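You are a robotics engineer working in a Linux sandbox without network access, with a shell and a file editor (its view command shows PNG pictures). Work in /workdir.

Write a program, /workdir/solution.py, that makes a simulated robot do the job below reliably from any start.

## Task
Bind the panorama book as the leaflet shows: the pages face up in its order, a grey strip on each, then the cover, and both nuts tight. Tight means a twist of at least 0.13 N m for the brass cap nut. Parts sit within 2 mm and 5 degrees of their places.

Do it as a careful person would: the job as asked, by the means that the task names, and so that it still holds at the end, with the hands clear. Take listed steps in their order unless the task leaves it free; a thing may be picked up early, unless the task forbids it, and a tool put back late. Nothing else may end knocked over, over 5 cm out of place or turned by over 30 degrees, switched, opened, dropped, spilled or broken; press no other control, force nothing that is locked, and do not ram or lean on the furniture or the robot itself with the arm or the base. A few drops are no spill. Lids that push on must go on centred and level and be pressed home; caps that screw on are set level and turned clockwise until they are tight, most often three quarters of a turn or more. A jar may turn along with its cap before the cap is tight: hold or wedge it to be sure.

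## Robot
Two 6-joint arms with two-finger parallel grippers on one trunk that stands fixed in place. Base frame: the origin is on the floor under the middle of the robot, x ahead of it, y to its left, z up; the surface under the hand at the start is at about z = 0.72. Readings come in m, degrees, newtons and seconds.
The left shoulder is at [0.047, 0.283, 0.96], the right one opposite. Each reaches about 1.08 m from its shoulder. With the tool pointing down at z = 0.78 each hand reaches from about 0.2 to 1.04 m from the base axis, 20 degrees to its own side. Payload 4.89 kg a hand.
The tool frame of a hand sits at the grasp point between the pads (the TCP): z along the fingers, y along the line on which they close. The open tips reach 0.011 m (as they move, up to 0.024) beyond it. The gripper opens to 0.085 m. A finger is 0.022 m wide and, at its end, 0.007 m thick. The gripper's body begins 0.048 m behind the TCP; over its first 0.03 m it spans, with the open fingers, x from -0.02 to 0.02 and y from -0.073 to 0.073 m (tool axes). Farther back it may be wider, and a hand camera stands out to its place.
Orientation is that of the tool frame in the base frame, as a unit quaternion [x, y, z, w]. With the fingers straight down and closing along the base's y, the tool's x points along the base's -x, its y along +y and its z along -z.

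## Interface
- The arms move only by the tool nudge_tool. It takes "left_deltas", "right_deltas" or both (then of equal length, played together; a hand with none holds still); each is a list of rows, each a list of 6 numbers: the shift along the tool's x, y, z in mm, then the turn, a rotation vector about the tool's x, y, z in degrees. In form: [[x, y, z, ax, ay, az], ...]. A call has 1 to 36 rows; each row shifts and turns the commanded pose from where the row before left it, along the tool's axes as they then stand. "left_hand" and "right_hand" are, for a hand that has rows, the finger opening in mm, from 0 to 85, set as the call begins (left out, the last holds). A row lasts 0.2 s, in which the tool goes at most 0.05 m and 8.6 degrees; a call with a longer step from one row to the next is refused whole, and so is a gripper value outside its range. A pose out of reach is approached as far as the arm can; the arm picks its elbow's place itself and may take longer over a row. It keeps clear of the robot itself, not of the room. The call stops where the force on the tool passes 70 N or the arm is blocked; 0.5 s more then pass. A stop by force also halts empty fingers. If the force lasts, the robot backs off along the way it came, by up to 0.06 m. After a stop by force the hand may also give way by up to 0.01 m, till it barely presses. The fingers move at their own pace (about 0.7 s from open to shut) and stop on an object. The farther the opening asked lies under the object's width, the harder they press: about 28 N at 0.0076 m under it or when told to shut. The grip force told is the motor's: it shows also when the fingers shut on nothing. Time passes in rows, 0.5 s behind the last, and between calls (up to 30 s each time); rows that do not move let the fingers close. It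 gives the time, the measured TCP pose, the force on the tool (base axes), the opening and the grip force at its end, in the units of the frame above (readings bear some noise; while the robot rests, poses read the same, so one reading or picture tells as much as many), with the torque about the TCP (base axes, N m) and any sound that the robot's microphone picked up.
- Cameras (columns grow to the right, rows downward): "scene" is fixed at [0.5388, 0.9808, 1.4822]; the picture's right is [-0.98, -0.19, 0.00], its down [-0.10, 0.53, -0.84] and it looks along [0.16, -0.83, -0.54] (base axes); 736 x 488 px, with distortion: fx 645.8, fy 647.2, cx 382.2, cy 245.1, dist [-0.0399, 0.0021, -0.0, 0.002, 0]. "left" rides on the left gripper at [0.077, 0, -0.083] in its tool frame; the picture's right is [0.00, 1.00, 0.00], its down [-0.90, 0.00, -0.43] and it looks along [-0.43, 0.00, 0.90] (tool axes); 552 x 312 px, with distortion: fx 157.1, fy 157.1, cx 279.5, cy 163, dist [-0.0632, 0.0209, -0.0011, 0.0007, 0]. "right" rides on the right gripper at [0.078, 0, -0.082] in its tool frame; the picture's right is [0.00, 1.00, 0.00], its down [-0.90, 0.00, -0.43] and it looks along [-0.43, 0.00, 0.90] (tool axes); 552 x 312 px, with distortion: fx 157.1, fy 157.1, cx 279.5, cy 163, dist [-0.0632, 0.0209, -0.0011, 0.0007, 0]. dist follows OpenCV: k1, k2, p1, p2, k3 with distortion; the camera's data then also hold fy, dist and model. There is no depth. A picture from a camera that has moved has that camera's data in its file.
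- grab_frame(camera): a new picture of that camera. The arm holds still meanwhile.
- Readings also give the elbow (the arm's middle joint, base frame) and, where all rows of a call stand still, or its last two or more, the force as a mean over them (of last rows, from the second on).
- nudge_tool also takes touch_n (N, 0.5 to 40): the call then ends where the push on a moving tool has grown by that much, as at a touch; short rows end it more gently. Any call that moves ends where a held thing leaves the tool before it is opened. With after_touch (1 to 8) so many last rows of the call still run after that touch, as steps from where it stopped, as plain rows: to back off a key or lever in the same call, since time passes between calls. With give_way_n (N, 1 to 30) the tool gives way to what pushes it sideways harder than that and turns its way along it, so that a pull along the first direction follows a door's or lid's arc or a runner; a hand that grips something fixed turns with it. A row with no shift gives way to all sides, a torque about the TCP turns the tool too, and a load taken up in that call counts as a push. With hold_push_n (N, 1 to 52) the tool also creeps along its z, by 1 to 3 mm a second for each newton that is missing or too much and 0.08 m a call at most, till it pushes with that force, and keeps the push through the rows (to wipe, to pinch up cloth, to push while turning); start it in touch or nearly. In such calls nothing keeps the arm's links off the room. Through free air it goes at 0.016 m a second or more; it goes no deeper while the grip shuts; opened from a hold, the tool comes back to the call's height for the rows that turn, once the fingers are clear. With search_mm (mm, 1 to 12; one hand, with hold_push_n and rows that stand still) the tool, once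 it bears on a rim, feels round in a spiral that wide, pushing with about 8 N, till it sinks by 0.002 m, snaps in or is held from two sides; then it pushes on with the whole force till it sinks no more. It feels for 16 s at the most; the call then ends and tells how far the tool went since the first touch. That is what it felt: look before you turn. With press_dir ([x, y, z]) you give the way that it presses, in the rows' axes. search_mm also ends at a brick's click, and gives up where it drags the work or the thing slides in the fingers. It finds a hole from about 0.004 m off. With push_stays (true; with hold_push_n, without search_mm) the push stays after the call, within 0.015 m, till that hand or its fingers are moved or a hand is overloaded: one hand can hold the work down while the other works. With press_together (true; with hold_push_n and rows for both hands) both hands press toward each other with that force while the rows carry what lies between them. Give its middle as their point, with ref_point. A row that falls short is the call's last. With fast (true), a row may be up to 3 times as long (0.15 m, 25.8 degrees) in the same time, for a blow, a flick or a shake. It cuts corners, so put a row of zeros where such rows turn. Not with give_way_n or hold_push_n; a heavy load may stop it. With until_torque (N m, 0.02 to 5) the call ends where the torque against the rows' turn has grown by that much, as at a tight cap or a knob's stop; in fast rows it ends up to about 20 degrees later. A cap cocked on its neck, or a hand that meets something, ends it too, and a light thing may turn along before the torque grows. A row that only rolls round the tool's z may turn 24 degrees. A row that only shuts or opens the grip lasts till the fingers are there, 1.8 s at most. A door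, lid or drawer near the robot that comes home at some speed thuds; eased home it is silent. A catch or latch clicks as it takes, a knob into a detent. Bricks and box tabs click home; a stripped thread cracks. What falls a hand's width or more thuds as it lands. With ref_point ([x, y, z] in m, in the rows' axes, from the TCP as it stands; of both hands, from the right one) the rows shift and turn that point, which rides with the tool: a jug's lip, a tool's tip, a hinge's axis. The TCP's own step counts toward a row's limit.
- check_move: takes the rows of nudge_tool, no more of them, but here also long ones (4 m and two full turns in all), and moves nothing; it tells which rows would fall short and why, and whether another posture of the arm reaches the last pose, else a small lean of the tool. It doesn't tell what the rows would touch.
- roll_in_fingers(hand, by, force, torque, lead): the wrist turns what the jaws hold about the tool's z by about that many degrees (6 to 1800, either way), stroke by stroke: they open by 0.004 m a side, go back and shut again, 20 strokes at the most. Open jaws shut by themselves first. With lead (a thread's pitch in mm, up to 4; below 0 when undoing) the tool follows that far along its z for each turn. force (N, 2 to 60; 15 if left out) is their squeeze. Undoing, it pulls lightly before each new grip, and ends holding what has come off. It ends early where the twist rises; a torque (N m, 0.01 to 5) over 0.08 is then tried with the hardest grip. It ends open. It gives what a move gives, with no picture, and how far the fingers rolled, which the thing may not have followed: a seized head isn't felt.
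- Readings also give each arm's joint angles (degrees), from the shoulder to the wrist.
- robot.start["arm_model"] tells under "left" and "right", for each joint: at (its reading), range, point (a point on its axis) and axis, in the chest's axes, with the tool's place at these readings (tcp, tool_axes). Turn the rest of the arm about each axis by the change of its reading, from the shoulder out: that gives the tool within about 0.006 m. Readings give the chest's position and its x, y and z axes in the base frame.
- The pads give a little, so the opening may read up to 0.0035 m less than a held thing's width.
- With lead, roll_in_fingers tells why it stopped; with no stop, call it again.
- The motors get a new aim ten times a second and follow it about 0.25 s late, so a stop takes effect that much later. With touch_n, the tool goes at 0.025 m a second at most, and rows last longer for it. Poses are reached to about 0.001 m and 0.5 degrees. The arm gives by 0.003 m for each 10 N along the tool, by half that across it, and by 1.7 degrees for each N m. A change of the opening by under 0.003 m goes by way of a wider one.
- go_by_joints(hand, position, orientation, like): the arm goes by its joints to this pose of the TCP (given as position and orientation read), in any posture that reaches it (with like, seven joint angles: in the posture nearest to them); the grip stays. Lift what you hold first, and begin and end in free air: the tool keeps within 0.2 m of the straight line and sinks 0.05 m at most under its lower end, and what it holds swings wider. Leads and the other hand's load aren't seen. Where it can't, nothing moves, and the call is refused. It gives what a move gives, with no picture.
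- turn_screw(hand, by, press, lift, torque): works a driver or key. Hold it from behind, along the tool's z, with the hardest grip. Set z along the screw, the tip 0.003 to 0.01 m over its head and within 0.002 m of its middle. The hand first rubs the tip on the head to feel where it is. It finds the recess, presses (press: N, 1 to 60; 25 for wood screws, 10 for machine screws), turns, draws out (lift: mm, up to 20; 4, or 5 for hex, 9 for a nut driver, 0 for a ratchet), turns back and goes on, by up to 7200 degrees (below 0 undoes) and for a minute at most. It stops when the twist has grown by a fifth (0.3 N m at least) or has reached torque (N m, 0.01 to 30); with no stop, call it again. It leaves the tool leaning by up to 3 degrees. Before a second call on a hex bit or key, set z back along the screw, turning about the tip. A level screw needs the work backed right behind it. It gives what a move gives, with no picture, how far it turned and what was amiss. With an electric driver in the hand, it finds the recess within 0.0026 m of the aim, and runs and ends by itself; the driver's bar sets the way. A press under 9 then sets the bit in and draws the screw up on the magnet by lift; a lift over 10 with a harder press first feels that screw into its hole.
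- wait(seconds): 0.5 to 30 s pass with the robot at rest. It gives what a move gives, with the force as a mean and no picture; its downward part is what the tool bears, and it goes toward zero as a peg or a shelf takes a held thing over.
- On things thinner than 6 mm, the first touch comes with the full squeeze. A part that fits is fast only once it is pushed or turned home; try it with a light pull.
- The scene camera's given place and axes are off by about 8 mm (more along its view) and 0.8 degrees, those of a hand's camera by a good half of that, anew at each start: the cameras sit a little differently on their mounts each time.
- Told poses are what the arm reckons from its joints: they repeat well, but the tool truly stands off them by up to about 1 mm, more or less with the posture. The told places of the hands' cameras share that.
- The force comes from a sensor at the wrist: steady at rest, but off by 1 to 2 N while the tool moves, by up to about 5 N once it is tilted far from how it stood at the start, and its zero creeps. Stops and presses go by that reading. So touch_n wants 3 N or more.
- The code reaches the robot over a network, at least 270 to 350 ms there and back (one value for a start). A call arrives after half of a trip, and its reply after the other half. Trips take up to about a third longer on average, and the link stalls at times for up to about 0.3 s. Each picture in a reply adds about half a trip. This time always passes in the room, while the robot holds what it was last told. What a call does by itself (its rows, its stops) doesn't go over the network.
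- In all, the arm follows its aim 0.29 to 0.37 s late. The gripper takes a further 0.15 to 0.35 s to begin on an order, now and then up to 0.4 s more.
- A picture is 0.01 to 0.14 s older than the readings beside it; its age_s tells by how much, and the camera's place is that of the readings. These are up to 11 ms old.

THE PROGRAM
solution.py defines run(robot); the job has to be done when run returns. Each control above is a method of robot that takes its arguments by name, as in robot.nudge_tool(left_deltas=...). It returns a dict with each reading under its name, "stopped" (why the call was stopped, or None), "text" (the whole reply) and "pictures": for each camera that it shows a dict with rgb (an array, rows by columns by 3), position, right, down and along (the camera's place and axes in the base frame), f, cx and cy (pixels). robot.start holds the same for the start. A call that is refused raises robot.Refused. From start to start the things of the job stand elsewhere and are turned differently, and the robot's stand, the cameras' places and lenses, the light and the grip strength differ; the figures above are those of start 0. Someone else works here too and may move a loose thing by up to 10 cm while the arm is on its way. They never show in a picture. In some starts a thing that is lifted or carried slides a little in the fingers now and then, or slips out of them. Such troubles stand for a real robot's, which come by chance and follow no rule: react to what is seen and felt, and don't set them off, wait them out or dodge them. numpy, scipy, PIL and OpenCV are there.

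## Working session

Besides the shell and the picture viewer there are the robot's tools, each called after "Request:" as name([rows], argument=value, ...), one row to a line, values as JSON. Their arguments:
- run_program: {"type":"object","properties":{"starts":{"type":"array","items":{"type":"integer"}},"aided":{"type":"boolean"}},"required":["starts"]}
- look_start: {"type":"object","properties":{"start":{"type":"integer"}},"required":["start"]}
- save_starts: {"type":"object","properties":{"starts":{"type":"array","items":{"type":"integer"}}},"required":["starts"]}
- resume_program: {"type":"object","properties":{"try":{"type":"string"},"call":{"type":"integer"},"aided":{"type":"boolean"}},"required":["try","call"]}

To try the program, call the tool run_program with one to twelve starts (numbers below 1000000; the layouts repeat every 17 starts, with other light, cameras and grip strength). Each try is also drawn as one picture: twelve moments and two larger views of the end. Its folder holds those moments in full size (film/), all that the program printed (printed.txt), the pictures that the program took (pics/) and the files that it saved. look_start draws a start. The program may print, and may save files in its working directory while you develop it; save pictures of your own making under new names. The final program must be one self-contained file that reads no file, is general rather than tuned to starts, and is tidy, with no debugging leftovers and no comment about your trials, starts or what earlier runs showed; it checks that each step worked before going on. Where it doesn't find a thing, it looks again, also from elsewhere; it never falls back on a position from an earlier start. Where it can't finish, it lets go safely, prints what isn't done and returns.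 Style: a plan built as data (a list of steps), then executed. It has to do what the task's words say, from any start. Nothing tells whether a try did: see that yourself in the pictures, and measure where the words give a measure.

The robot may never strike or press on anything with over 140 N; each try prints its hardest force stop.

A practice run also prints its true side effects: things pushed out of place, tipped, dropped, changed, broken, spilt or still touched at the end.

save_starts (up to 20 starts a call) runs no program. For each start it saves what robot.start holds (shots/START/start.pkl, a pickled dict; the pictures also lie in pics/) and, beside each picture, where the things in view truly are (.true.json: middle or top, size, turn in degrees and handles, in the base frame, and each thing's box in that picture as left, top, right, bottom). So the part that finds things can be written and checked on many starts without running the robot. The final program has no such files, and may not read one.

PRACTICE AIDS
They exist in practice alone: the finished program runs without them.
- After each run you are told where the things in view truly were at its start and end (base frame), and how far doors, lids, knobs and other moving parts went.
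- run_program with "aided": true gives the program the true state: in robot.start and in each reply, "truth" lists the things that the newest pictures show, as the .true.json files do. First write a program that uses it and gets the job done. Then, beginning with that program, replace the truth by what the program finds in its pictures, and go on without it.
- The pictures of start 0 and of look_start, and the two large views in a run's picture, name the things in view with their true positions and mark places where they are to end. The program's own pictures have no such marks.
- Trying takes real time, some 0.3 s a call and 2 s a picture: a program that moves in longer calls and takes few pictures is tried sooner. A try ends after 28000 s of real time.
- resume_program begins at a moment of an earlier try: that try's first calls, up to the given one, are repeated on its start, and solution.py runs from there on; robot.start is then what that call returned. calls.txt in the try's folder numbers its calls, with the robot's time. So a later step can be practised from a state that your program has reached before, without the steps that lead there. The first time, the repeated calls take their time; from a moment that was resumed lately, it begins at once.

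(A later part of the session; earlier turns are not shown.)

```bash
cd /workdir; sed -n 420,810p src/50_job.py
```

```text
    def braces(self, arm):
        """The poses in which this arm's shut fingers can hold the book down, the most central and upright first."""
        book, side, relief = self.scene.fixed["book"].pose, np.sign(arm.base[1]), self.relief()
        top = max(page.pose[2, 3] for page in self.scene.stack if page.kind in PAGE_ORDER) + PAGE
        tools = []
        for aside, lean, forward, yaw in lattice((0, 15, 30, 45), (10, 20, 30, 38), (0, 15), (-90, 90, 0, 180)):
            point = np.r_[apply(book, (aside * side * np.sign(book[1, 0]), -4, 0))[:2], top + 11 * np.sin(np.radians(lean))]
            tools.append(tool_pose(point, yaw, np.radians((-side * lean, -forward))) @ pose((0, 0, -tip_reach(0))))
        rooms = relief.room([shifted(tool, UP * 5) for tool in tools], SHUT_FINGERS, 3)
        return np.array([tool for tool, room in zip(tools, rooms) if room > 0 and arm.reaches(shifted(tool, UP * 30), 6) and arm.reaches(tool, 6)])

    def unwedge(self, move):
        """Draws a strip out of the bound page that it sticks in, or part of the way, while the other hand holds the book down."""
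        arm, helper, strip, free = move.arm, self.helper(move.arm), move.thing, False
        tool = self.approach(arm, move.grasp)
        unloaded = arm.force, arm.torque
        self.close_on(arm, move.grasp, tool)
        try:
            arm.grip(0)
            self.hold_book(helper, move.brace)
            free = self.draw(arm, unit(move.shift), *unloaded)
        finally:
            strip.pose = arm.measured() @ arm.load.hold
            if not free:
                arm.load = None
                arm.follow(arm.path(arm.measured(), step=3.0), lag=30)
                arm.grip(move.grasp.opening)
                arm.lift(25)
        helper.follow(helper.path(shifted(helper.aim, UP * 45), step=10.0), lag=50)
        helper.aim = helper.measured()
        self.park(helper)
        if free:
            view = arm.look()
            slid = settle(Thing("strip", view.tool @ arm.load.hold), [view], DRAWN_PLAY)
            arm.load.hold = arm.load.anchor = inverse(view.tool) @ slid.pose
            self.lift_off(arm, strip)
            self.put_down(arm, self.arms)
            self.measure_book()
        else:
            self.inspect(arm, strip)

    def hold_book(self, arm, brace):
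        above = shifted(brace, UP * 25)
        print("  brace", fmt(brace), fmt(inverse(self.scene.fixed["book"].pose) @ brace @ pose((0, 0, 24))), clearances([brace], self.helper(arm).aim).round())  # DEV
        arm.move(arm.drawn_in(shifted(above, (0, 150 * np.sign(arm.base[1]), 60))), above, opening=0)
        if not arm.feel(shifted(brace, -UP * 8), slow=16):
            raise Trouble("the helping hand did not meet the book")
        arm.bear_down(HOLD_DOWN, *[arm.aim] * 4, push_stays=True)

    def draw(self, arm, way, force_zero, torque_zero):
        """Keeps up as hard a pull, along the held strip and across it, as the grip can bear. Tells whether it came free."""
        axes = levelled(arm.aim, 0)[:3, :2].T
        ways = np.where(axes @ way < 0, -1, 1)[:, None] * axes
        wanted = np.minimum(ways @ way * (60, 45), (min(0.68 * arm.grip_force, 24), 35))
        bearable, turned, trail = 0.013 * arm.grip_force, 0.0, [arm.measured()]
        print("  draw", way, wanted.round(1), force_zero, torque_zero)  # DEV
        while len(trail) < 15 or (distance(trail[-1], trail[-15]) > 1.5 and distance(trail[-1], trail[0]) < 120):
            pull, torque = ways @ (force_zero - arm.force), arm.torque - torque_zero
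            if len(trail) > 3 and np.linalg.norm(pull) < 4.5:
                print("    probe", pull.round(1))  # DEV
                if not arm.feel(shifted(arm.aim, 12 * way + 8 * UP), slow=15, force=5):
                    return arm.holds
                arm.follow(arm.path(trail[-1], step=2.0), lag=30)
            lack = np.minimum(wanted - pull, (10, 25 * (bearable - abs(torque))))
            yielding = np.clip(turned + 8 * torque, -12, 12) - turned
            turned += yielding
            target = pose(arm.aim[:3, 3] + GIVE * lack @ ways, turn("z", yielding)[:3, :3] @ arm.aim[:3, :3])
            ways = apply(turn("z", yielding), ways)
            stop = arm.follow(arm.path(target, step=2.0) + [target] * 30, lag=30)
            trail.append(arm.measured())
            if len(trail) < 14 or len(trail) % 5 == 0: print("   ", len(trail), (ways @ (force_zero - arm.force)).round(1), "%.2f %.1f" % (arm.torque - torque_zero, turned), (trail[-1] - trail[0])[:3, 3].round(1), "%.1f" % arm.opening, arm.reading[self.helper(arm).side + "_wrist_force"], stop)  # DEV
            if stop or not arm.holds:
                break
        return False

    def see_load(self, arm, view):
        """Measures how the part lies in the fingers."""
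        load = arm.load
        if not arm.holds:
            raise Trouble(f"the {load.kind} part is not in the fingers")
        if load.pinched:
            return
        start = view.tool @ load.anchor
        play = load.shape.play > 0
        place = fit_edges(load.shape, start, [view], HELD_PLAY * play, (2.5, 2))
        slid = settle(Thing(load.kind, start), [view], SLID_PLAY * play).pose
        slid = fit_edges(load.shape, slid, [view], SLID_PLAY * play)
        met = [edges_met(load.shape, p, view) for p in (place, slid)]  # DEV
        print("    held", fmt(inverse(start) @ place), fmt(inverse(start) @ slid), "met %.0f %.0f" % tuple(met), "%.2f" % rate(Thing(load.kind, place), [view])[1])  # DEV
        leap = np.linalg.norm(apply(slid, load.shape.corners) - apply(place, load.shape.corners), axis=1).max()
        if load.kind == "nut":
            place = slid
        elif edges_met(load.shape, slid, view) > edges_met(load.shape, place, view) + 3 + 0.7 * leap:
            place, load.anchor = slid, inverse(view.tool) @ slid
        load.hold = inverse(view.tool) @ place

    def free_places(self, kind, near):
        """Level poses in which a part can lie by itself, each with a cost, the cheapest first."""
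        options = [(3.0, pose((x, y, TABLE)) @ turn("z", yaw))
                   for x, y, yaw in lattice(range(620, 921, 15), range(-390, 391, 15), range(0, 360, 30))]
        for rest, flip in itertools.product(self.scene.of_kind(*RESTS), (0, 180)):
            options += [(2.0, rest.pose @ pose((x, y, BOARD)) @ turn("z", flip + 90)) for x, y in lattice(range(-30, 31, 10), range(-40, 41, 20))]
            if kind != "nut":
                options += [(0.0, rest.pose @ pose((0, y, RAIL)) @ turn("z", flip)) for y in range(-85, 86, 10)]
        costs, places = (np.array(column) for column in zip(*options))
        relief, shape = self.relief(), SHAPES[kind]
        inside = self.scene.inside_table(np.array([apply(place, shape.corners) for place in places])).min(1)
        free = (relief.room(places, shape.sole, 4) > -0.5) & (inside > 8) & (np.abs(places[:, 1, 3]) < 400)
        costs, places = costs[free], places[free]
        costs += np.linalg.norm(places[:, :3, 3] - near, axis=1) / 100 + 8 * (relief.room(places, finger_zone(kind), 5) < -0.5)
        return sorted(zip(costs, places), key=lambda pair: pair[0])

    def put_down(self, arm, takers):
        """Lays the held part where it is easy to take again for one of these arms. If it hangs steeply, its lower edge is set down first."""
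        load, relief = arm.load, self.relief()
        roll = np.degrees(np.arctan2(-load.hold[2, 1], -load.hold[2, 2]))
        edge = pose((0, -np.sign(roll) * load.shape.corners[:, 1].max(), 0))
        points = np.vstack([apply(load.hold, load.shape.corners), gripper_points(load.width + 10, load.width)])
        best = np.inf, None, None
        for cost, place in self.free_places(load.kind, arm.aim[:3, 3]):
            if cost >= best[0]:
                break
            cost += 12 * all(taker.posture(tool_pose(place[:3, 3] + UP * 25, 0))[0] < 25 for taker in takers)
            for lean in (40, 25) if load.kind != "strip" else (25,):
                tool = place @ edge @ turn("x", roll - np.clip(roll, -lean, lean)) @ inverse(edge) @ inverse(load.hold)
                raised = max(0.0, -relief.room(tool, points, 2))
                total = cost + (raised / 5) ** 2 + (40 - lean) / 10
                if total < best[0] and arm.reaches(shifted(tool, UP * (raised + 20)), 6) and arm.reaches(tool @ pose((0, 0, -25)), 6):
                    best = total, place, shifted(tool, UP * raised)
        _, place, tool = best
        if place is None:
            raise Trouble(f"there is no room to lay the {load.kind} part down")
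        print("put down", load.kind, fmt(place), "roll %.0f cost %.1f" % (roll, best[0]), fmt(inverse(place) @ tool @ load.hold))  # DEV
        self.travel(arm, shifted(tool, UP * 15))
        self.see_load(arm, arm.look())
        if arm.feel(shifted(arm.aim, -UP * (14.5 + 4 * load.pinched)), slow=10):
            arm.lift(1.5)
        self.let_go(arm, place)

    def let_go(self, arm, place):
        """Opens the fingers and takes them off a part that is to come to lie in this pose."""
        load, arm.load = arm.load, None
        thing = Thing(load.kind, place, 0.7)
        self.scene.things.append(thing)
        arm.grip(load.width + 9)
        if load.pinched:
            arm.move(arm.aim @ pose((0, 0, -25)), step=5.0)
        arm.lift(30)
        return thing

    def recover(self):
        """Frees the hands after a mishap, and looks for a part that has fallen."""
        for arm in self.arms:
            if arm.aim[2, 3] < TABLE + 130:
                arm.follow(arm.path(arm.drawn_in(shifted(arm.aim, UP * 30)), step=6.0))
            if arm.holds:
                self.put_down(arm, self.arms)
            elif arm.load:
                thing = Thing(arm.load.kind, levelled(arm.aim @ arm.load.hold, TABLE))
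                thing.pose = shifted(thing.pose, -UP * self.relief().room(thing.pose, thing.shape.sole, 0))
                arm.load = None
                self.scene.things.append(thing)
                self.inspect(arm, thing)


# ----------------------------------------------------------------------------------- binding

HOVER = POST + 3
NUT_WIDTH = 2 * NUT_RADIUS
STROKE = 320.0
SEATED_TORQUE, HOME_TORQUE, PROOF_TORQUE = 0.08, 0.22, 0.15


def hole_places(kind):
    if kind == "nut":
        return np.zeros((1, 3))
    return lattice((-HOLE_X, HOLE_X), [0 if kind == "strip" else HOLE_Y], [0])


def seats(book, kind, height):
    """The poses in which a flat part fits on the posts, with its underside this far over the back cover."""
    if kind == "strip":
        return [book @ pose((0, HOLE_Y, height)) @ turn("z", flip) for flip in (0, 180)]
    return [book @ pose((0, 0, height))]


class Binder(Handler):
    """The steps of the plan."""

    def __init__(self, robot):
        super().__init__(robot)
        self.nuts = {}

    def way_in(self, arm, load, relief):
        """For a part held like this: its pose over the posts, and how far it can be lowered from there."""
        ways = []
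        for seat in seats(self.books[arm.side], load.kind, HOVER) if arm.side in self.books else ():
            tool = seat @ inverse(load.hold)
            if tool[2, 2] < -0.6 and abs(tool[2, 1]) < 0.2 and arm.reaches(tool, 6):
                drop = min(relief.room(tool, gripper_points(load.width + 9, load.width), 2), HOVER - self.scene.level) - 0.7
                if drop > max(8, HOVER - self.scene.level - 12) and arm.reaches(shifted(tool, -UP * drop), 6):
                    ways.append((-arm.posture(tool)[0], len(ways), seat, drop))
        return min(ways)[2:] if ways else None

    def thread(self, part):
        if any(self.bind(thing) for thing in self.scene.of_kind(part) if thing.score > 0.6):
            return
        arm = self.fetch(part, [arm for arm in self.arms if arm.side in self.books], self.way_in)
        seat = self.lower_on_posts(arm)
        thing = self.let_go(arm, seat)
        for _ in range(2):
            thing.closeups = self.look_from(arm, self.viewpoints(arm, thing.centre, yaw_and_lean(arm.aim)[0] + 90 * bool(thing.closeups)))
            seen = measure(Thing(part, seat), thing.closeups, 0)
            thing.pose, thing.score = seen.pose, seen.score
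            if thing.score > 0.45 and self.bind(thing):
                self.scene.search_wedged(thing.closeups)
                return
        self.scene.review(thing, thing.closeups)
        raise Trouble(f"the {part} part does not lie on the posts")

    def lower_on_posts(self, arm):
        for _ in range(4):
            way = self.way_in(arm, arm.load, self.relief())
            if not way:
                break
            hover, drop = way
            self.travel(arm, arm.drawn_in(shifted(hover, UP * 6) @ inverse(arm.load.hold)))
            self.home_in(arm, hover)
            touched = arm.feel(shifted(arm.aim, -UP * 8), slow=9)
            view = arm.look()
            self.see_load(arm, view)
            holes = hole_places(arm.load.kind)
            sunk = apply(view.tool @ arm.load.hold, holes) - apply(hover, holes)
            print("  down", touched, sunk.round(1).tolist(), arm.force.round(1))  # DEV
            if sunk[:, 2].max() < -5.5 and np.abs(sunk[:, :2]).max() < 2.5:
                touched = arm.feel(shifted(arm.aim, -UP * max(1.0, drop + sunk[:, 2].mean())), slow=10)
                print("  seated", touched, "%.1f" % drop, fmt(inverse(hover) @ arm.measured() @ arm.load.hold), arm.force.round(1))  # DEV
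                return shifted(hover, UP * (self.scene.level - HOVER))
            arm.lift(6 - sunk[:, 2].min(), step=3.0)
        self.put_down(arm, self.arms)
        self.measure_book()
        raise Trouble("the holes did not take the posts")

    def bind(self, thing):
        """Counts a part as bound if close views show it lying in its place on the posts."""
        holes = hole_places(thing.kind)
        for arm in self.arms:
            if arm.side in self.books and thing.seen_by(arm.camera):
                for seat in seats(self.books[arm.side], thing.kind, self.scene.level):
                    errors = np.abs(apply(thing.pose, holes) - apply(seat, holes)).max(0)
                    if errors[0] < 20: print("  seat", errors.round(1), "%.2f" % thing.score)  # DEV
                    if np.all(errors < (3.5, 3.5, 6)):
                        self.scene.things.remove(thing)
                        self.scene.stack.append(Thing(thing.kind, seat))
                        return True
        return False

    def over_post(self, arm, post, height):
        """The tool upright over a post, with its tips this far over the back cover and the wrist wound back."""
        tool = tool_pose(apply(self.books[arm.side], hole_places("cover")[post] + UP * (height + tip_reach(NUT_WIDTH))), 0)
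        return tool @ turn("z", arm.posture(tool)[1] - STROKE / 2)

    def turners(self, post):
        """The arms that have reach and room to turn a nut on a post, the best first."""
        arms, relief = [], self.relief()
        for arm in (arm for arm in self.arms if arm.side in self.books):
            tools = [self.over_post(arm, post, HOVER + 3) @ turn("z", angle) for angle in range(0, 360, 10)]
            if arm.reaches(self.over_post(arm, post, self.scene.level), 4) and relief.room(tools, gripper_points(NUT_WIDTH + 9), 2).min() > 0:
                arms.append((-arm.posture(tools[0])[0], len(arms), arm))
        if not arms:
            raise Trouble("the post is out of reach")
        return [arm for *_, arm in sorted(arms)]

    def screw(self, post):
        if post not in self.nuts:
            self.start_nut(post)
        for _ in range(9):
            arm = self.take_nut(post, NUT_WIDTH - SQUEEZE)
            if arm.roll(STROKE, 23, hold_push_n=3, until_torque=SEATED_TORQUE):
                break
            print("  stroke", (arm.measured() - self.over_post(arm, post, self.scene.level))[:3, 3].round(1), arm.force.round(1), arm.torque)  # DEV
        self.leave_nut(arm)

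    def start_nut(self, post):
        """Sets a nut level on a post and gives it its first turn under a light push."""
        turners = self.turners(post)
        arm = self.fetch("nut", turners, lambda arm, load, relief: arm in turners and slope(load.hold) < 1.5)
        seat = (pose(apply(self.books[arm.side], hole_places("cover")[post] + UP * self.scene.level))
                @ turn("z", heading(self.over_post(arm, post, 0) @ arm.load.hold)))
        hover = shifted(seat, UP * (HOVER - self.scene.level))
        self.travel(arm, arm.drawn_in(shifted(hover, UP * 6) @ inverse(arm.load.hold)))
        self.home_in(arm, hover)
        if distance(arm.load.hold, arm.load.anchor) > 2.2:
            raise Trouble("the nut has slid in the fingers")
        if not arm.feel(shifted(arm.aim, -UP * 9), slow=10):
            raise Trouble("the nut did not meet the post")
        print("  nut touch", (arm.measured() @ arm.load.hold - hover)[:3, 3].round(1), arm.force.round(1))  # DEV
        axis = pose((arm.aim @ arm.load.hold)[:3, 3])
        binds = arm.follow([axis @ turn("z", -angle) @ inverse(axis) @ arm.aim for angle in np.linspace(0, 300, 37)],
                           hold_push_n=4, until_torque=0.1)
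        arm.aim = arm.measured()
        print("  nut start", binds, (arm.measured() @ arm.load.hold - hover)[:3, 3].round(1), arm.force.round(1))  # DEV
        if binds:
            arm.roll(arm.posture(arm.aim)[1] - STROKE / 2 - 6, 8)
            raise Trouble("the nut binds on the post")
        arm.load = None
        self.nuts[post] = Thing("nut", seat)
        self.scene.stack.append(self.nuts[post])

    def take_nut(self, post, opening):
        """Takes a new grip on the nut on a post, with the wrist wound back. Returns the arm."""
        arm = min(self.turners(post), key=lambda arm: distance(arm.aim, self.nuts[post].pose) > 100)
        tool = self.over_post(arm, post, self.scene.level + 5)
        if distance(arm.aim, tool) > 12:
            self.travel(arm, arm.drawn_in(shifted(tool, UP * 22)), NUT_WIDTH + 9)
            self.home_in(arm, shifted(tool, UP * 18), 1.0)
            if arm.feel(shifted(arm.aim, -UP * 18), slow=12):
                raise Trouble("the fingers came down on the nut")
        else:
            arm.grip(NUT_WIDTH + 9)
            arm.roll(arm.posture(arm.aim)[1] - STROKE / 2, 23)
            arm.aim = arm.measured()
            arm.move(tool)
        arm.grip(opening)
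        if abs(arm.opening - NUT_WIDTH) > 2:
            nut = self.nuts.pop(post)
            self.scene.stack.remove(nut)
            arm.load = Load("nut", NUT_WIDTH, inverse(tool) @ nut.pose, np.eye(4))
            self.inspect(arm, self.let_go(arm, nut.pose))
            raise Trouble("the nut has come off the post")
        return arm

    def tighten(self, post):
        """Turns a nut home with the hardest grip, then checks with a new grip that it bears enough twist."""
        for _ in range(2):
            stop = self.take_nut(post, 0).roll(70, 4, until_torque=HOME_TORQUE)
            print("  home", stop)  # DEV
            if stop:
                break
        arm = self.take_nut(post, 0)
        stop = arm.roll(60, 2.5, until_torque=PROOF_TORQUE)
        print("  proof %.0f" % arm.posture(arm.measured())[1], arm.grip_force, arm.torque, stop)  # DEV
        self.leave_nut(arm)
        if "torque" not in (stop or ""):
            raise Trouble("the nut does not get tight")

    def leave_nut(self, arm):
        arm.grip(NUT_WIDTH + 9)
        arm.lift(25)

    def withdraw(self):
        for arm in self.arms:
            self.park(arm)


ATTEMPTS = 10


def attempt(job, step):
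    """Tries a step till it works. Returns the last trouble if it never does."""
    action, last = getattr(job, step["do"]), None
    for _ in range(ATTEMPTS):
        try:
            if last:
                job.recover()
            return action(**{name: value for name, value in step.items() if name != "do"})
        except (Trouble, job.robot.Refused) as trouble:
            print("TROUBLE", trouble)  # DEV
            last = trouble
    return last


def execute(job, steps):
    for index, step in enumerate(steps):
        checkpoint(job, step)  # DEV
        trouble = attempt(job, step)
        if trouble:
            attempt(job, {"do": "recover"})
            attempt(job, {"do": "withdraw"})
            print(f"Stopped: {trouble}. Not done:", "; ".join(" ".join(map(str, left.values())) for left in steps[index:]))
            return
    print("The book is bound.")


def run(robot):
    execute(Binder(robot), PLAN)
```

```bash
cd /workdir; cat dev/rl.py dev/t37.py dev/lg.sh dev/ed.py dev/mk.py dev/rec.py; ls dev runs
```

```text
from ds import *
def runlog(d):
    d=d if d.startswith('/') else sorted(glob.glob('/workdir/runs/'+d+'*'))[0]
    L=pickle.load(open(d+'/rec.pkl','rb')); fs=sorted(f for f in glob.glob(d+'/pics/*.png') if not os.path.basename(f).startswith('000_'))
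    idx=[n for n,l in enumerate(L) if l[0]=='grab_frame']
    if len(fs)>len(idx): fs=fs[len(L[0][2]['pictures']):]
    return d,L,dict(zip(idx,fs))
def show(d,calls,crop=(130,430,20,312),k=2,n=3,name='a'):
    d,L,P=runlog(d); I=[]
    for c in calls:
        c=max(i for i in P if i<=c); im=cv2.resize(rd(P[c])[crop[2]:crop[3],crop[0]:crop[1]],None,fx=k,fy=k,interpolation=cv2.INTER_CUBIC)
        im=(255*(im/255.)**0.75).astype(np.uint8); cv2.putText(im,str(c),(4,18),0,0.6,(0,255,255),2); I.append(im)
    save(name,grid(I,n))
def calls(d,a,b):
    d,L,P=runlog(d)
    for n in range(a,min(b+1,len(L))):
        name,k,r,_=L[n]
        if name=='grab_frame': print(n,'look',k['camera']); continue
        h=k.get('hand') or ('left' if 'left_deltas' in k else 'right'); D=np.array(k.get(h+'_deltas',[[0]*6]))
        print(n,name[:5],h[0],len(D),D.sum(0).round(1),{a:b for a,b in k.items() if 'deltas' not in a},'t%.1f'%r['t'],(np.array(r[h+'_position'])*1000).round(1),'w%.1f g%.0f'%(r[h+'_gripper_width']*1000,r[h+'_grip_force']),r[h+'_wrist_force'],(r['stopped'] or '')[:60])
if __name__=='__main__':
    if sys.argv[1]=='show': show(sys.argv[2],list(map(int,sys.argv[3:])))
    if sys.argv[1]=='full': show(sys.argv[2],list(map(int,sys.argv[3:])),(0,552,0,312),1.4,2)
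    if sys.argv[1]=='truth':
        d,L,P=runlog(sys.argv[2])
        for c in map(int,sys.argv[3:]):
            c=max(i for i in P if i<=c); print(c,[(k[:5],*(x.round().astype(int).tolist()),round(t['yaw']),round(t['tilt'])) for k,x,t in truth_of(L[c][2].get('truth') or []) if k not in RESTS+('leaflet',)])
    if sys.argv[1]=='calls': calls(sys.argv[2],int(sys.argv[3]),int(sys.argv[4]))
def ckload(d,call=None):
    C=pickle.load(open(d+'/ck.pkl','rb')); n=max([k for k in C if call is None or k<=call] or [min(C)]); return n,pickle.loads(C[n])
_ns={}; exec(open('/workdir/dev/rec.py').read().split('_CK={}')[1].split('_run=run')[0],globals())
class FakeRobot: pass
def jobat(d,call=None):
    d,L,P=runlog(d); n,ck=ckload(d,call); r=FakeRobot(); r.start=L[0][2]; job=restore(r,ck); cams={a.side:a.camera for a in job.arms}
    def view(c):
        h=L[c][1]['camera']; p=dict(L[c][2]['pictures'][h]); p['rgb']=rd(P[c]); last=next(L[i][2] for i in range(c,-1,-1) if 'left_position' in L[i][2])
        v=View(p,cams[h],last[h+'_gripper_width']*1000,meas(last,h)[:3,3]); v.call=c; v.side=h; return v
    return job,view,L,P
from rl import *
I=[]
for run in sys.argv[1:]:
    d,L,P=runlog(run); job,view,L,P=jobat(run); n=0
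    for c in P:
        for k,x,t in truth_of(L[c][2].get('truth') or []):
            if k=='nut' and t['tilt']>20 and n<12:
                v=view(c); dist=np.linalg.norm(v.pose[:3,3]-x)
                if dist<230:
                    p=v.project(x); im=cv2.getRectSubPix(v.rgb,(44,44),tuple(map(float,p))); im=cv2.resize(im,None,fx=4,fy=4,interpolation=cv2.INTER_CUBIC)
                    im=(255*(np.clip(im,0,255)/255.)**0.75).astype(np.uint8); cv2.putText(im,'%s:%d t%d z%d'%(run[-2:],c,t['tilt'],x[2]),(2,12),0,0.42,(0,255,255),1); I.append(im); n+=1
save('a',grid(I,8)); print(len(I))
#!/bin/bash
# lg.sh RUN [from to]: brief or full log
d=$(ls -d /workdir/runs/$1* | head -1)
if [ -z "$2" ]; then grep -E 'TROUBLE|drag |put down|pick |Stop|bound|Error|search|survey' $d/out.txt | sed -E 's/\| [-0-9. ]+\)/)/g; s/\.[0-9]+//g' | cut -c1-${W:-105}
else awk -F'[][]' -v a=$2 -v b=$3 '$2>=a && $2<=b' $d/out.txt | cut -c1-${W:-190}; fi
def sub(f,a,b,n=1):
    f='/workdir/src/'+f; s=open(f).read(); assert s.count(a)>=1,(f,a); assert n==0 or s.count(a)==n,(f,a,s.count(a)); open(f,'w').write(s.replace(a,b))
def between(f,a,b,new):
    f='/workdir/src/'+f; s=open(f).read(); assert s.count(a)==1,(f,a,s.count(a)); i=s.index(a); j=s.index(b,i+1) if b else len(s); open(f,'w').write(s[:i]+new+s[j:])
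"""mk.py [final] [RUN:CALL ...] [n=STEPS] [extra.py]: builds solution.py; with RUN:CALL it resumes from the checkpoint before that call."""
import sys,glob,pickle,base64,zlib
a=sys.argv[1:]; s=''.join(open(f).read() for f in sorted(glob.glob('/workdir/src/*.py')))
extra=[x for x in a if x.endswith('.py')]; n=next((int(x[2:]) for x in a if x.startswith('n=')),99); R=[x.split(':') for x in a if ':' in x]
if a==['final']:
    s=''.join(l for l in s.splitlines(True) if not l.rstrip().endswith('# DEV'))
    while '\n\n\n\n' in s: s=s.replace('\n\n\n\n','\n\n\n')
else:
    if R:
        E=[]
        for run,call in R:
            d=sorted(glob.glob('/workdir/runs/'+run+'*'))[0]; C=pickle.load(open(d+'/ck.pkl','rb')); L=pickle.load(open(d+'/rec.pkl','rb')); r=L[int(call)][2]
            assert 'left_position' in r,(run,call,'is a look')
            E.append(([r['t']/100]+list(r['left_position'])+list(r['right_position']),C[max(k for k in C if k<=int(call))]))
        s+='\nimport base64,zlib,pickle\nCKS=pickle.loads(zlib.decompress(base64.b64decode(%r)))\n'%base64.b64encode(zlib.compress(pickle.dumps(E)))
        s+='''def run(robot):
    r=robot.start; key=np.r_[r['t']/100,r['left_position'],r['right_position']]
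    CK=pickle.loads(min(CKS,key=lambda e:np.linalg.norm(key-e[0]))[1]); job=restore(robot,CK)
    for a in job.arms:
        if distance(a.aim,a.measured())>2: a.aim=a.measured(); a.load=None
    execute(job,PLAN[CK["index"]:][:%d])
'''%n
    for x in extra: s+=open('/workdir/dev/'+x).read()
    s+=open('/workdir/dev/rec.py').read()
open('/workdir/solution.py','w').write(s); compile(s,'solution.py','exec')

# ---- DEV ----
import pickle as _pk, time as _tm, sys as _sys, traceback as _tb
np.set_printoptions(precision=2,suppress=True,linewidth=200,legacy='1.25')
class Rec:
    def __init__(s,r):
        s._r=r; s.start=r.start; s.Refused=r.Refused; s.log=[('start',{},s._strip(r.start),'')]; s.tag=''; s.truth={}; s._note(r.start)
    def _note(s,r):
        for t in r.get('truth') or []: s.truth[(t['name'],tuple(t['centre']))]=t
    def _strip(s,r):
        r=dict(r); r['pictures']={c:{k:v for k,v in p.items() if k!='rgb'} for c,p in (r.get('pictures') or {}).items()}; return r
    def __getattr__(s,n):
        f=getattr(s._r,n)
        def g(**k):
            r=f(**k); s._note(r); s.log.append((n,k,s._strip(r),s.tag)); return r
        return g
_CK={}
def checkpoint(job,step):
    sc=job.scene; n=len(job.robot.log)-1; print('== step',*step.values())
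    if sc is None: return
    T=lambda L:[(t.kind,t.pose,t.score,(),t.under) for t in L]
    _CK[n]=_pk.dumps(dict(step=step,index=next((i for i,p in enumerate(PLAN) if p is step),None),
        arms={a.side:({k:(vars(v) if k=='load' and v else v) for k,v in vars(a).items() if k not in('robot','camera','reading')},{k:v for k,v in vars(a.camera).items() if k!='rays'}) for a in job.arms},
        nuts={k:sc.stack.index(v) for k,v in job.nuts.items()}, job={k:v for k,v in vars(job).items() if k not in('robot','arms','scene','nuts')}, stack=T(sc.stack),
        things=T(sc.things),fixed={k:(t.kind,t.pose,t.score) for k,t in sc.fixed.items()},origin=sc.overview.origin,table=np.minimum(sc.table,255).astype(np.uint8)))
def restore(robot,ck):
    job=Binder.__new__(Binder); job.robot=robot; job.failures=[]; job.surveys=1; vars(job).update({k:v for k,v in ck['job'].items() if k!='level'}); job.arms=[]
    for side,(av,cv) in ck['arms'].items():
        a=Arm.__new__(Arm); a.load=None; vars(a).update(av); a.robot=robot; a.reading=robot.start
        if a.load: a.load=Load(**a.load)
        a.camera=Camera(dict(position=(0,0,0),right=(1,0,0),down=(0,1,0),along=(0,0,1),f=cv['focal'][0],fy=cv['focal'][1],cx=cv['centre'][0],cy=cv['centre'][1],dist=cv['dist'],rgb=np.zeros(cv['shape'])),np.eye(4)); vars(a.camera).update(cv); job.arms.append(a)
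    sc=job.scene=Scene.__new__(Scene); sc.stack=[Thing(*t) for t in ck['stack']]; sc.things=[Thing(*t) for t in ck['things']]; sc.fixed={k:Thing(*t) for k,t in ck['fixed'].items()}
    job.nuts={k:sc.stack[v] for k,v in ck.get('nuts',{}).items()}
    sc.overview=Chart.__new__(Chart); sc.overview.origin=ck['origin']; sc.table=ck['table'].astype(np.float32)
    return job
_run=run
def run(robot):
    rec=Rec(robot); out=_sys.stdout; f=open('out.txt','w'); t0=_tm.time(); c0=_tm.process_time()
    class W:
        def write(s,t): f.write(t if t=='\n' or t==' ' or not s.nl else '[%d] '%(len(rec.log)-1)+t); s.nl=t.endswith('\n')
        def flush(s): pass
        nl=True
    _sys.stdout=W()
    try: _run(rec)
    except SystemExit: pass
    except Exception: f.write(_tb.format_exc())
    finally:
        _sys.stdout=out; f.close(); _pk.dump(rec.log,open('rec.pkl','wb')); _pk.dump(_CK,open('ck.pkl','wb'))
        print(open('out.txt').read()[-150:],'real %.0f cpu %.0f'%(_tm.time()-t0,_tm.process_time()-c0))
dev:
cache
collect.py
ds.py
e1.py
e2.py
e3.py
e4.py
e5.py
e6.py
e6_base.py
e7.py
ed.py
exp_base.py
lg.sh
map.py
mk.py
mount0.pkl
mount3.pkl
mount5.pkl
mount6.pkl
p1.py
p2.py
p3.py
rec.py
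rl.py
sheet.py
src_019
src_025
src_027
src_030
src_v1
t1.py
t10.py
t11.py
t12.py
t13.py
t14.py
t15.py
t16.py
t17.py
t18.py
t19.py
t2.py
t20.py
t21.py
t22.py
t23.py
t24.py
t25.py
t26.py
t27.py
t28.py
t29.py
t3.py
t30.py
t31.py
t32.py
t33.py
t34.py
t35.py
t36.py
t37.py
t4.py
t5.py
t6.py
t7.py
t8.py
t9.py
v0.py

runs:
002_start1
003_start0
004_start0
005_start0
005_start3
005_start5
005_start6
006_start22
007_start17
007_start18
007_start19
007_start20
007_start21
007_start23
007_start24
007_start25
008_start26
008_start27
008_start28
008_start29
008_start30
008_start31
008_start32
008_start33
009_start2
010_start2
011_start2
012_start2
013_start11
013_start2
013_start3
013_start6
014_start2
015_start2
016_start2
017_start2
018_start2
019_start34
019_start35
019_start37
019_start38
019_start40
019_start41
019_start42
019_start43
020_start34
021_start34
022_start34
023_start34
024_start34
025_start34
026_start34
027_start36
027_start39
027_start44
027_start45
027_start47
027_start48
027_start49
027_start50
027_start51
027_start57
027_start58
027_start59
028_start50
029_start50
030_start36
030_start39
030_start46
030_start47
030_start49
030_start51
030_start52
030_start54
030_start55
030_start57
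030_start58
030_start60
```

```bash
cd /workdir/dev; cat ds.py; sed -n 228,250p ../src/20_camera.py; python3 t37.py 030_start36; ./lg.sh 030_start36 430 600 | cut -c1-170
```

```text
import pickle,glob,os,time,sys,numpy as np
for _f in sorted(glob.glob('/workdir/src/*.py')): exec(compile(open(_f).read(),_f,'exec'))
np.set_printoptions(precision=2,suppress=True,linewidth=190)
def rundir(s): return sorted(glob.glob('/workdir/runs/00[678]_start%d'%(s+17)))[0]
def meas(r,h): return pose(np.array(r[h+'_position'])*1000,Rotation.from_quat(r[h+'_orientation']).as_matrix())
def rd(p): return cv2.imread(p)[:,:,::-1].copy()
def load(d,calib=True):
    if isinstance(d,int): d=rundir(d)
    L=pickle.load(open(d+'/rec.pkl','rb')); s=L[0][2]; cams={}; V={'left':[],'right':[]}; last=s; T={}
    for h in V: s['pictures'][h]['rgb']=rd(d+'/pics/000_%s.png'%h); cams[h]=Camera(s['pictures'][h],meas(s,h))
    fs=sorted(f for f in glob.glob(d+'/pics/*.png') if not os.path.basename(f).startswith('000_')); i=0
    for n,(name,k,r,tag) in enumerate(L):
        for t in r.get('truth') or []: T[(t['name'],tuple(t['centre']))]=t
        if name=='grab_frame':
            h=k['camera']; p=r['pictures'][h]; p['rgb']=rd(fs[i]); assert h in fs[i]; i+=1
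            v=View(p,cams[h],last[h+'_gripper_width']*1000,meas(last,h)[:3,3]); v.tag=tag; v.call=n; v.side=h; v.last=last; V[h].append(v)
        elif 'left_position' in r: last=r
    c='/workdir/dev/cache/cal_'+os.path.basename(d)+'.pkl'
    if calib:
        if os.path.exists(c):
            for h,(a,b) in pickle.load(open(c,'rb')).items(): cams[h].fix,cams[h].told=a,b
            for h in V:
                for v in V[h]: v.clear=cams[h].clear_of_gripper(v.opening)
                if V[h]: cams[h].tone=table_tone([v for v in V[h] if v.tag=='survey'])
        else:
            for h in V:
                if V[h]: cams[h].calibrate([v for v in V[h] if v.tag=='survey'])
            pickle.dump({h:(cams[h].fix,cams[h].told) for h in V},open(c,'wb'))
    return V,cams,list(T.values()),s
def save(name,img): cv2.imwrite('/workdir/v/'+name+'.png',np.clip(img,0,255).astype(np.uint8)[:,:,::-1])
def grid(I,n):
    I=list(I)+[np.zeros_like(I[0])]*(-len(I)%n)
    return np.vstack([np.hstack(I[i:i+n]) for i in range(0,len(I),n)])

PAL=np.array([(120,70,40),(230,190,130),(255,255,255),(110,130,150),(255,110,140),(255,0,0),(255,255,0),(0,200,0),(0,80,255),(160,0,255)],float)
def paint(v): return np.einsum('khw,kc->hwc',v.layers.reshape(-1,312,552)[:len(PAL)]/255,PAL)*(0.4+0.6*v.clear[...,None])

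def overlay(v,things,k=2):
    im=cv2.resize(v.rgb,None,fx=k,fy=k,interpolation=cv2.INTER_CUBIC).clip(0,255).astype(np.uint8).copy()
    for t in things:
        P=t.shape.outline(t.pose,v)[0]; Q=apply(t.pose,P); px=v.project(Q); ok=apply(inverse(v.pose),Q)[:,2]>30
        for p in px[ok]: cv2.circle(im,tuple(((p+0.5)*k*16-8).astype(int)),12,(0,255,255) if t.kind!='strip' else (0,255,0),-1,cv2.LINE_AA,4)
    return im
def truth_of(T):
    o=[]
    for t in T:
        n=t['name']; k=n.split()[0] if 'album page' in n else 'strip' if 'spacer' in n else 'cover' if 'front' in n else 'book' if 'back' in n else 'nut' if 'nut' in n else ('short rest' if 'strip' in n else 'rest') if 'rest' in n else 'leaflet' if 'leaflet' in n else None
        if k: o.append((k,np.array(t['centre'])*1000,t))
    return o
    def without(self, pixels):
        """The same view, with these pixels left out of account."""
        view = copy.copy(self)
        view.layers, view.clear = self.layers, self.clear * ~pixels
        return view

    @cached_property
    def layers(self):
        """For each LAYER, one under the other, how surely each pixel has that colour (0 to 255)."""
        tones = log_colours(cv2.GaussianBlur(self.rgb, (0, 0), 0.6)) - np.float32(self.camera.tone)
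        chroma, brightness = tones[..., :2], tones[..., 2]
        odds = {}
        for colour, (dull, vivid, spread, level) in COLOURS.items():
            line, offset = np.float32(np.subtract(vivid, dull)), chroma - np.float32(dull)
            offset -= np.clip(offset @ line / (line @ line), 0, 1)[..., None] * line
            misfit = (offset ** 2).sum(2) / spread ** 2 + np.maximum((brightness - level) / 0.3, (level - brightness) / 0.55) ** 2
            odds[colour] = (1 + misfit / 8) ** -4
        total = sum(odds.values()) + 1e-3 + 0.05 * (brightness < -1)
        return np.vstack([(255 * sum(odds[colour] for colour in blend) / total).astype(np.uint8) for blend in BLENDS.values()])

    def colour_at(self, pixels, layer):
        rows = np.clip(pixels[..., 1], 0, len(self.rgb) - 1) + len(self.rgb) * layer
        return sample(self.layers, np.stack([pixels[..., 0], rows], -1)) / 255
12
[433] inspect r nut [709.  -2. 734.] -> [([709.5, -1.8, 733.8], 0, 0.98)]
[433]   moves [('nut', -1, 'r', 'g', -1.3), ('nut', -1, 'l', 'g', 5.7)]
[433] pick nut right (709.5 -1.8 728.0 | -0.0 -0.0 -93.5) 0.98 cost 0.0 w 18/28 False (-0.0 0.0 27.2 | -0.0 -0.0 0.0)
[435]   last look (-0.1 0.0 0.0 | 0.0 0.0 0.0) 1.00 0.92
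[438]   no touch (1.7 -0.2 -0.7 | 0.0 0.2 -0.1) growth 0.6
[439]   grip 18.0 13.4 (1.5 -0.5 -0.7 | 0.2 0.1 0.0) [-0.3  0.3  0.4]
[441]     held (-1.1 0.0 0.0 | 0.0 0.0 0.0) (-7.6 0.8 0.0 | 0.0 0.0 0.0) met 7 4 0.79
[442] TROUBLE the right arm stopped: stopped in row 8 (right hand): the held thing left the tool; the commanded pose is now the measured one
[447] inspect r nut [724.   0. 734.] -> [([719.7, -4.9, 725.8], 0, 0.98)]
[447]   moves [('nut', -4, 'r', 'g', 1.6), ('nut', -4, 'l', 'g', 8.6)]
[447] pick nut right (719.7 -4.9 720.0 | 0.0 0.0 0.0) 0.98 cost 2.9 w 18/28 True (-0.0 0.0 32.2 | -0.0 -0.0 -0.0)
[449]   last look (-0.1 1.6 0.0 | 0.0 0.0 0.0) 1.00 0.84
[451]   touch (0.0 -0.5 1.1 | -0.0 0.0 -0.4) growth 0.6
[452]   press (0.0 -0.5 1.1 | -0.0 0.0 -0.4) [-1.3 -0.4  4.7] short -0.5
[453]   grip 17.7 12.7 (0.0 -0.8 0.6 | -0.0 0.0 -0.3) [-1.1  0.   5.3]
[455]     held (-2.0 -0.1 0.0 | 0.0 0.0 0.0) (7.4 0.2 0.0 | 0.0 0.0 0.0) met 7 7 0.75
[457]     held (2.1 -0.0 0.0 | 0.0 0.0 0.0) (7.2 0.8 0.0 | 0.0 0.0 0.0) met 1 5 0.83
[457]     home [[-0.2, -2.4, 4.8]]
[459]     held (3.3 0.1 0.0 | 0.0 0.0 0.0) (7.2 0.3 -0.0 | 0.0 0.0 0.0) met 0 5 0.88
[459]     home [[0.4, 0.6, 0.5]]
[461]     held (2.2 0.1 0.0 | 0.0 0.0 0.0) (7.4 0.4 0.0 | 0.0 0.0 0.0) met 0 6 0.87
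[461]     home [[-0.2, 0.6, 0.2]]
[463]     held (-1.9 -0.1 0.0 | 0.0 0.0 0.0) (7.1 -0.2 0.0 | 0.0 0.0 0.0) met 3 4 0.47
[463]     home [[0.6, 0.1, 0.0]]
[463] TROUBLE the nut has slid in the fingers
[464] put down nut (708.1 -40.3 728.0 | -0.0 -0.0 -93.5) roll 0 cost 4.0 (0.0 -0.0 -0.0 | 0.0 0.0 -0.0)
[467]     held (-1.7 -0.1 0.0 | 0.0 0.0 0.0) (7.3 0.1 0.0 | 0.0 0.0 0.0) met 5 7 0.72
[470]   moves [('nut', -40, 'r', 'g', -0.4), ('nut', -40, 'l', 'g', 5.7)]
[474] inspect r nut [708. -40. 734.] -> [([708.0, -33.1, 725.8], 0, 0.98)]
[474]   moves [('nut', -33, 'r', 'g', 1.5), ('nut', -33, 'l', 'g', 8.6)]
[474] pick nut right (708.0 -33.1 720.0 | 0.0 0.0 0.0) 0.98 cost 2.9 w 18/28 True (-0.0 0.0 32.2 | 0.0 -0.0 0.0)
[476]   last look (-1.5 -1.2 0.0 | 0.0 0.0 0.0) 1.00 0.74
[478]   touch (-0.5 1.6 0.7 | -0.3 -0.1 -0.0) growth 0.6
[479]   press (-0.5 1.6 0.8 | -0.2 -0.2 0.1) [-1.5  0.1  4.3] short -0.2
[480]   grip 18.0 14.0 (-0.7 0.7 0.4 | 0.0 0.0 0.1) [-2.  -1.   4.7]
[482]     held (0.2 0.0 -0.0 | 0.0 0.0 0.0) (12.0 -0.6 -0.0 | 0.0 0.0 0.0) met 7 4 0.79
[484]     held (-1.4 0.0 0.0 | 0.0 0.0 0.0) (9.7 -0.5 0.0 | 0.0 0.0 0.0) met 1 5 0.34
[484]     home [[1.8, -1.0, 4.7]]
[486]     held (-0.1 -0.0 0.0 | 0.0 0.0 0.0) (9.3 -0.3 0.0 | 0.0 0.0 0.0) met 1 4 0.40
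[486]     home [[1.3, -0.4, 0.3]]
[488]     held (-1.3 0.1 0.0 | 0.0 0.0 0.0) (9.2 -0.1 0.0 | 0.0 0.0 0.0) met 1 5 0.29
[488]     home [[-0.2, 0.0, 0.0]]
[488] TROUBLE the nut has slid in the fingers
[489] put down nut (708.1 -40.3 728.0 | -0.0 -0.0 -93.5) roll 0 cost 4.0 (0.0 -0.0 -0.0 | -0.0 0.0 -0.0)
[492]     held (0.3 -0.1 0.0 | 0.0 0.0 0.0) (9.7 0.1 0.0 | 0.0 0.0 0.0) met 5 8 0.72
[495]   moves [('nut', -40, 'r', 'g', -0.4), ('nut', -40, 'l', 'g', 5.7)]
[499] inspect r nut [708. -40. 734.] -> [([708.3, -34.1, 725.8], 0, 0.98)]
[499]   moves [('nut', -34, 'r', 'g', 1.5), ('nut', -34, 'l', 'g', 8.6)]
[499] pick nut right (708.3 -34.1 720.0 | 0.0 0.0 0.0) 0.98 cost 2.9 w 18/28 True (-0.0 0.0 32.2 | 0.0 -0.0 0.0)
[501]   last look (-1.2 -0.9 0.0 | 0.0 0.0 0.0) 1.00 0.75
[503]   touch (-0.9 1.3 0.8 | -0.3 -0.1 0.1) growth 0.6
[504]   press (-0.9 1.4 0.9 | -0.2 -0.0 0.1) [-1.5  0.2  4.6] short -0.2
[505]   grip 18.0 13.4 (-1.0 0.8 0.4 | 0.0 0.0 0.1) [-1.1 -0.3  5.2]
[507]     held (-0.1 -0.0 -0.0 | 0.0 0.0 0.0) (11.1 -0.7 0.0 | 0.0 0.0 0.0) met 7 4 0.74
[509]     held (-0.4 0.0 0.0 | 0.0 0.0 0.0) (9.1 -0.0 0.0 | 0.0 0.0 0.0) met 2 3 0.38
[509]     home [[2.1, -1.0, 4.0]]
[511]     held (-0.6 -0.0 0.0 | 0.0 0.0 0.0) (9.6 0.1 0.0 | 0.0 0.0 0.0) met 2 4 0.32
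[511]     home [[-1.0, -1.0, 0.4]]
[513]     held (-1.0 0.1 -0.0 | 0.0 0.0 0.0) (9.1 0.3 0.0 | 0.0 0.0 0.0) met 1 5 0.35
[513]     home [[0.2, 0.2, 0.4]]
[513] TROUBLE the nut has slid in the fingers
[514] put down nut (708.1 -40.3 728.0 | -0.0 -0.0 -93.5) roll 0 cost 4.0 (0.0 -0.0 0.0 | 0.0 -0.0 0.0)
[515] TROUBLE the right arm stopped: stopped in row 36 (right hand): the held thing left the tool; the commanded pose is now the measured one
[520] inspect r nut [714. -41. 734.] -> [([720.2, -2.6, 725.8], 0, 0.77)]
[520]   moves [('nut', -2, 'r', 'g', 1.6), ('nut', -2, 'l', 'g', 8.6)]
[520] pick nut right (720.2 -2.6 720.0 | 0.0 0.0 0.0) 0.77 cost 2.9 w 18/28 True (-0.0 0.0 32.2 | 0.0 -0.0 0.0)
[522]   last look (2.6 1.2 0.0 | 0.0 0.0 0.0) 1.00 0.80
[524]   touch (-0.1 1.2 0.8 | -0.1 0.2 -0.1) growth 0.6
[525]   press (-0.1 1.3 0.9 | -0.0 0.1 -0.1) [-1.5  0.1  4.5] short -0.3
[526]   grip 19.7 14.9 (-0.5 0.3 0.5 | 0.1 0.0 -0.1) [-0.8 -1.4  4.6]
[528]     held (-0.3 0.4 -0.0 | 0.0 0.0 0.0) (-0.3 0.4 0.0 | 0.0 0.0 0.0) met 7 7 0.73
[530]     held (-0.4 0.4 0.0 | 0.0 0.0 0.0) (-0.6 0.7 0.0 | 0.0 0.0 0.0) met 4 5 0.39
[530]     home [[-0.1, -2.1, 5.0]]
[532]     held (0.2 -0.0 0.0 | 0.0 0.0 0.0) (10.0 0.0 0.0 | 0.0 0.0 0.0) met 3 7 0.54
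[532]     home [[-10.7, 1.5, -0.6]]
[534]     held (0.3 -0.3 -0.0 | 0.0 0.0 0.0) (-0.9 0.5 -0.0 | 0.0 0.0 0.0) met 4 4 0.55
[534]     home [[11.2, 0.1, 0.3]]
[536]     held (-0.1 -0.2 0.0 | 0.0 0.0 0.0) (10.3 0.3 0.0 | 0.0 0.0 0.0) met 4 7 0.52
[536]     home [[-10.7, -0.0, -0.5]]
[538]     held (0.1 -0.0 0.0 | 0.0 0.0 0.0) (0.1 -1.0 0.0 | 0.0 0.0 0.0) met 4 4 0.55
[538]     home [[9.9, 1.0, -0.2]]
[540]     held (-0.1 0.1 0.0 | 0.0 0.0 0.0) (9.9 -0.2 -0.0 | 0.0 0.0 0.0) met 4 7 0.54
[540]     home [[-10.1, -0.2, 0.5]]
[542]     held (0.3 0.0 -0.0 | 0.0 0.0 0.0) (0.4 -1.1 0.0 | 0.0 0.0 0.0) met 5 5 0.53
[542]     home [[9.6, 0.1, -0.3]]
[543] TROUBLE the nut did not meet the post
[544] put down nut (708.1 -40.3 728.0 | -0.0 -0.0 -93.5) roll 0 cost 3.9 (0.0 -0.0 -0.0 | 0.0 -0.0 0.0)
[546] TROUBLE the right arm stopped: stopped in row 4 (right hand): the held thing left the tool; the commanded pose is now the measured one
[551] inspect r nut [708. -39. 734.] -> [([702.2, -47.8, 733.8], 0, 0.98)]
[553] Stopped: the nut did not meet the post. Not done: screw 1; tighten 1; tighten 0; tighten 1; withdraw
```

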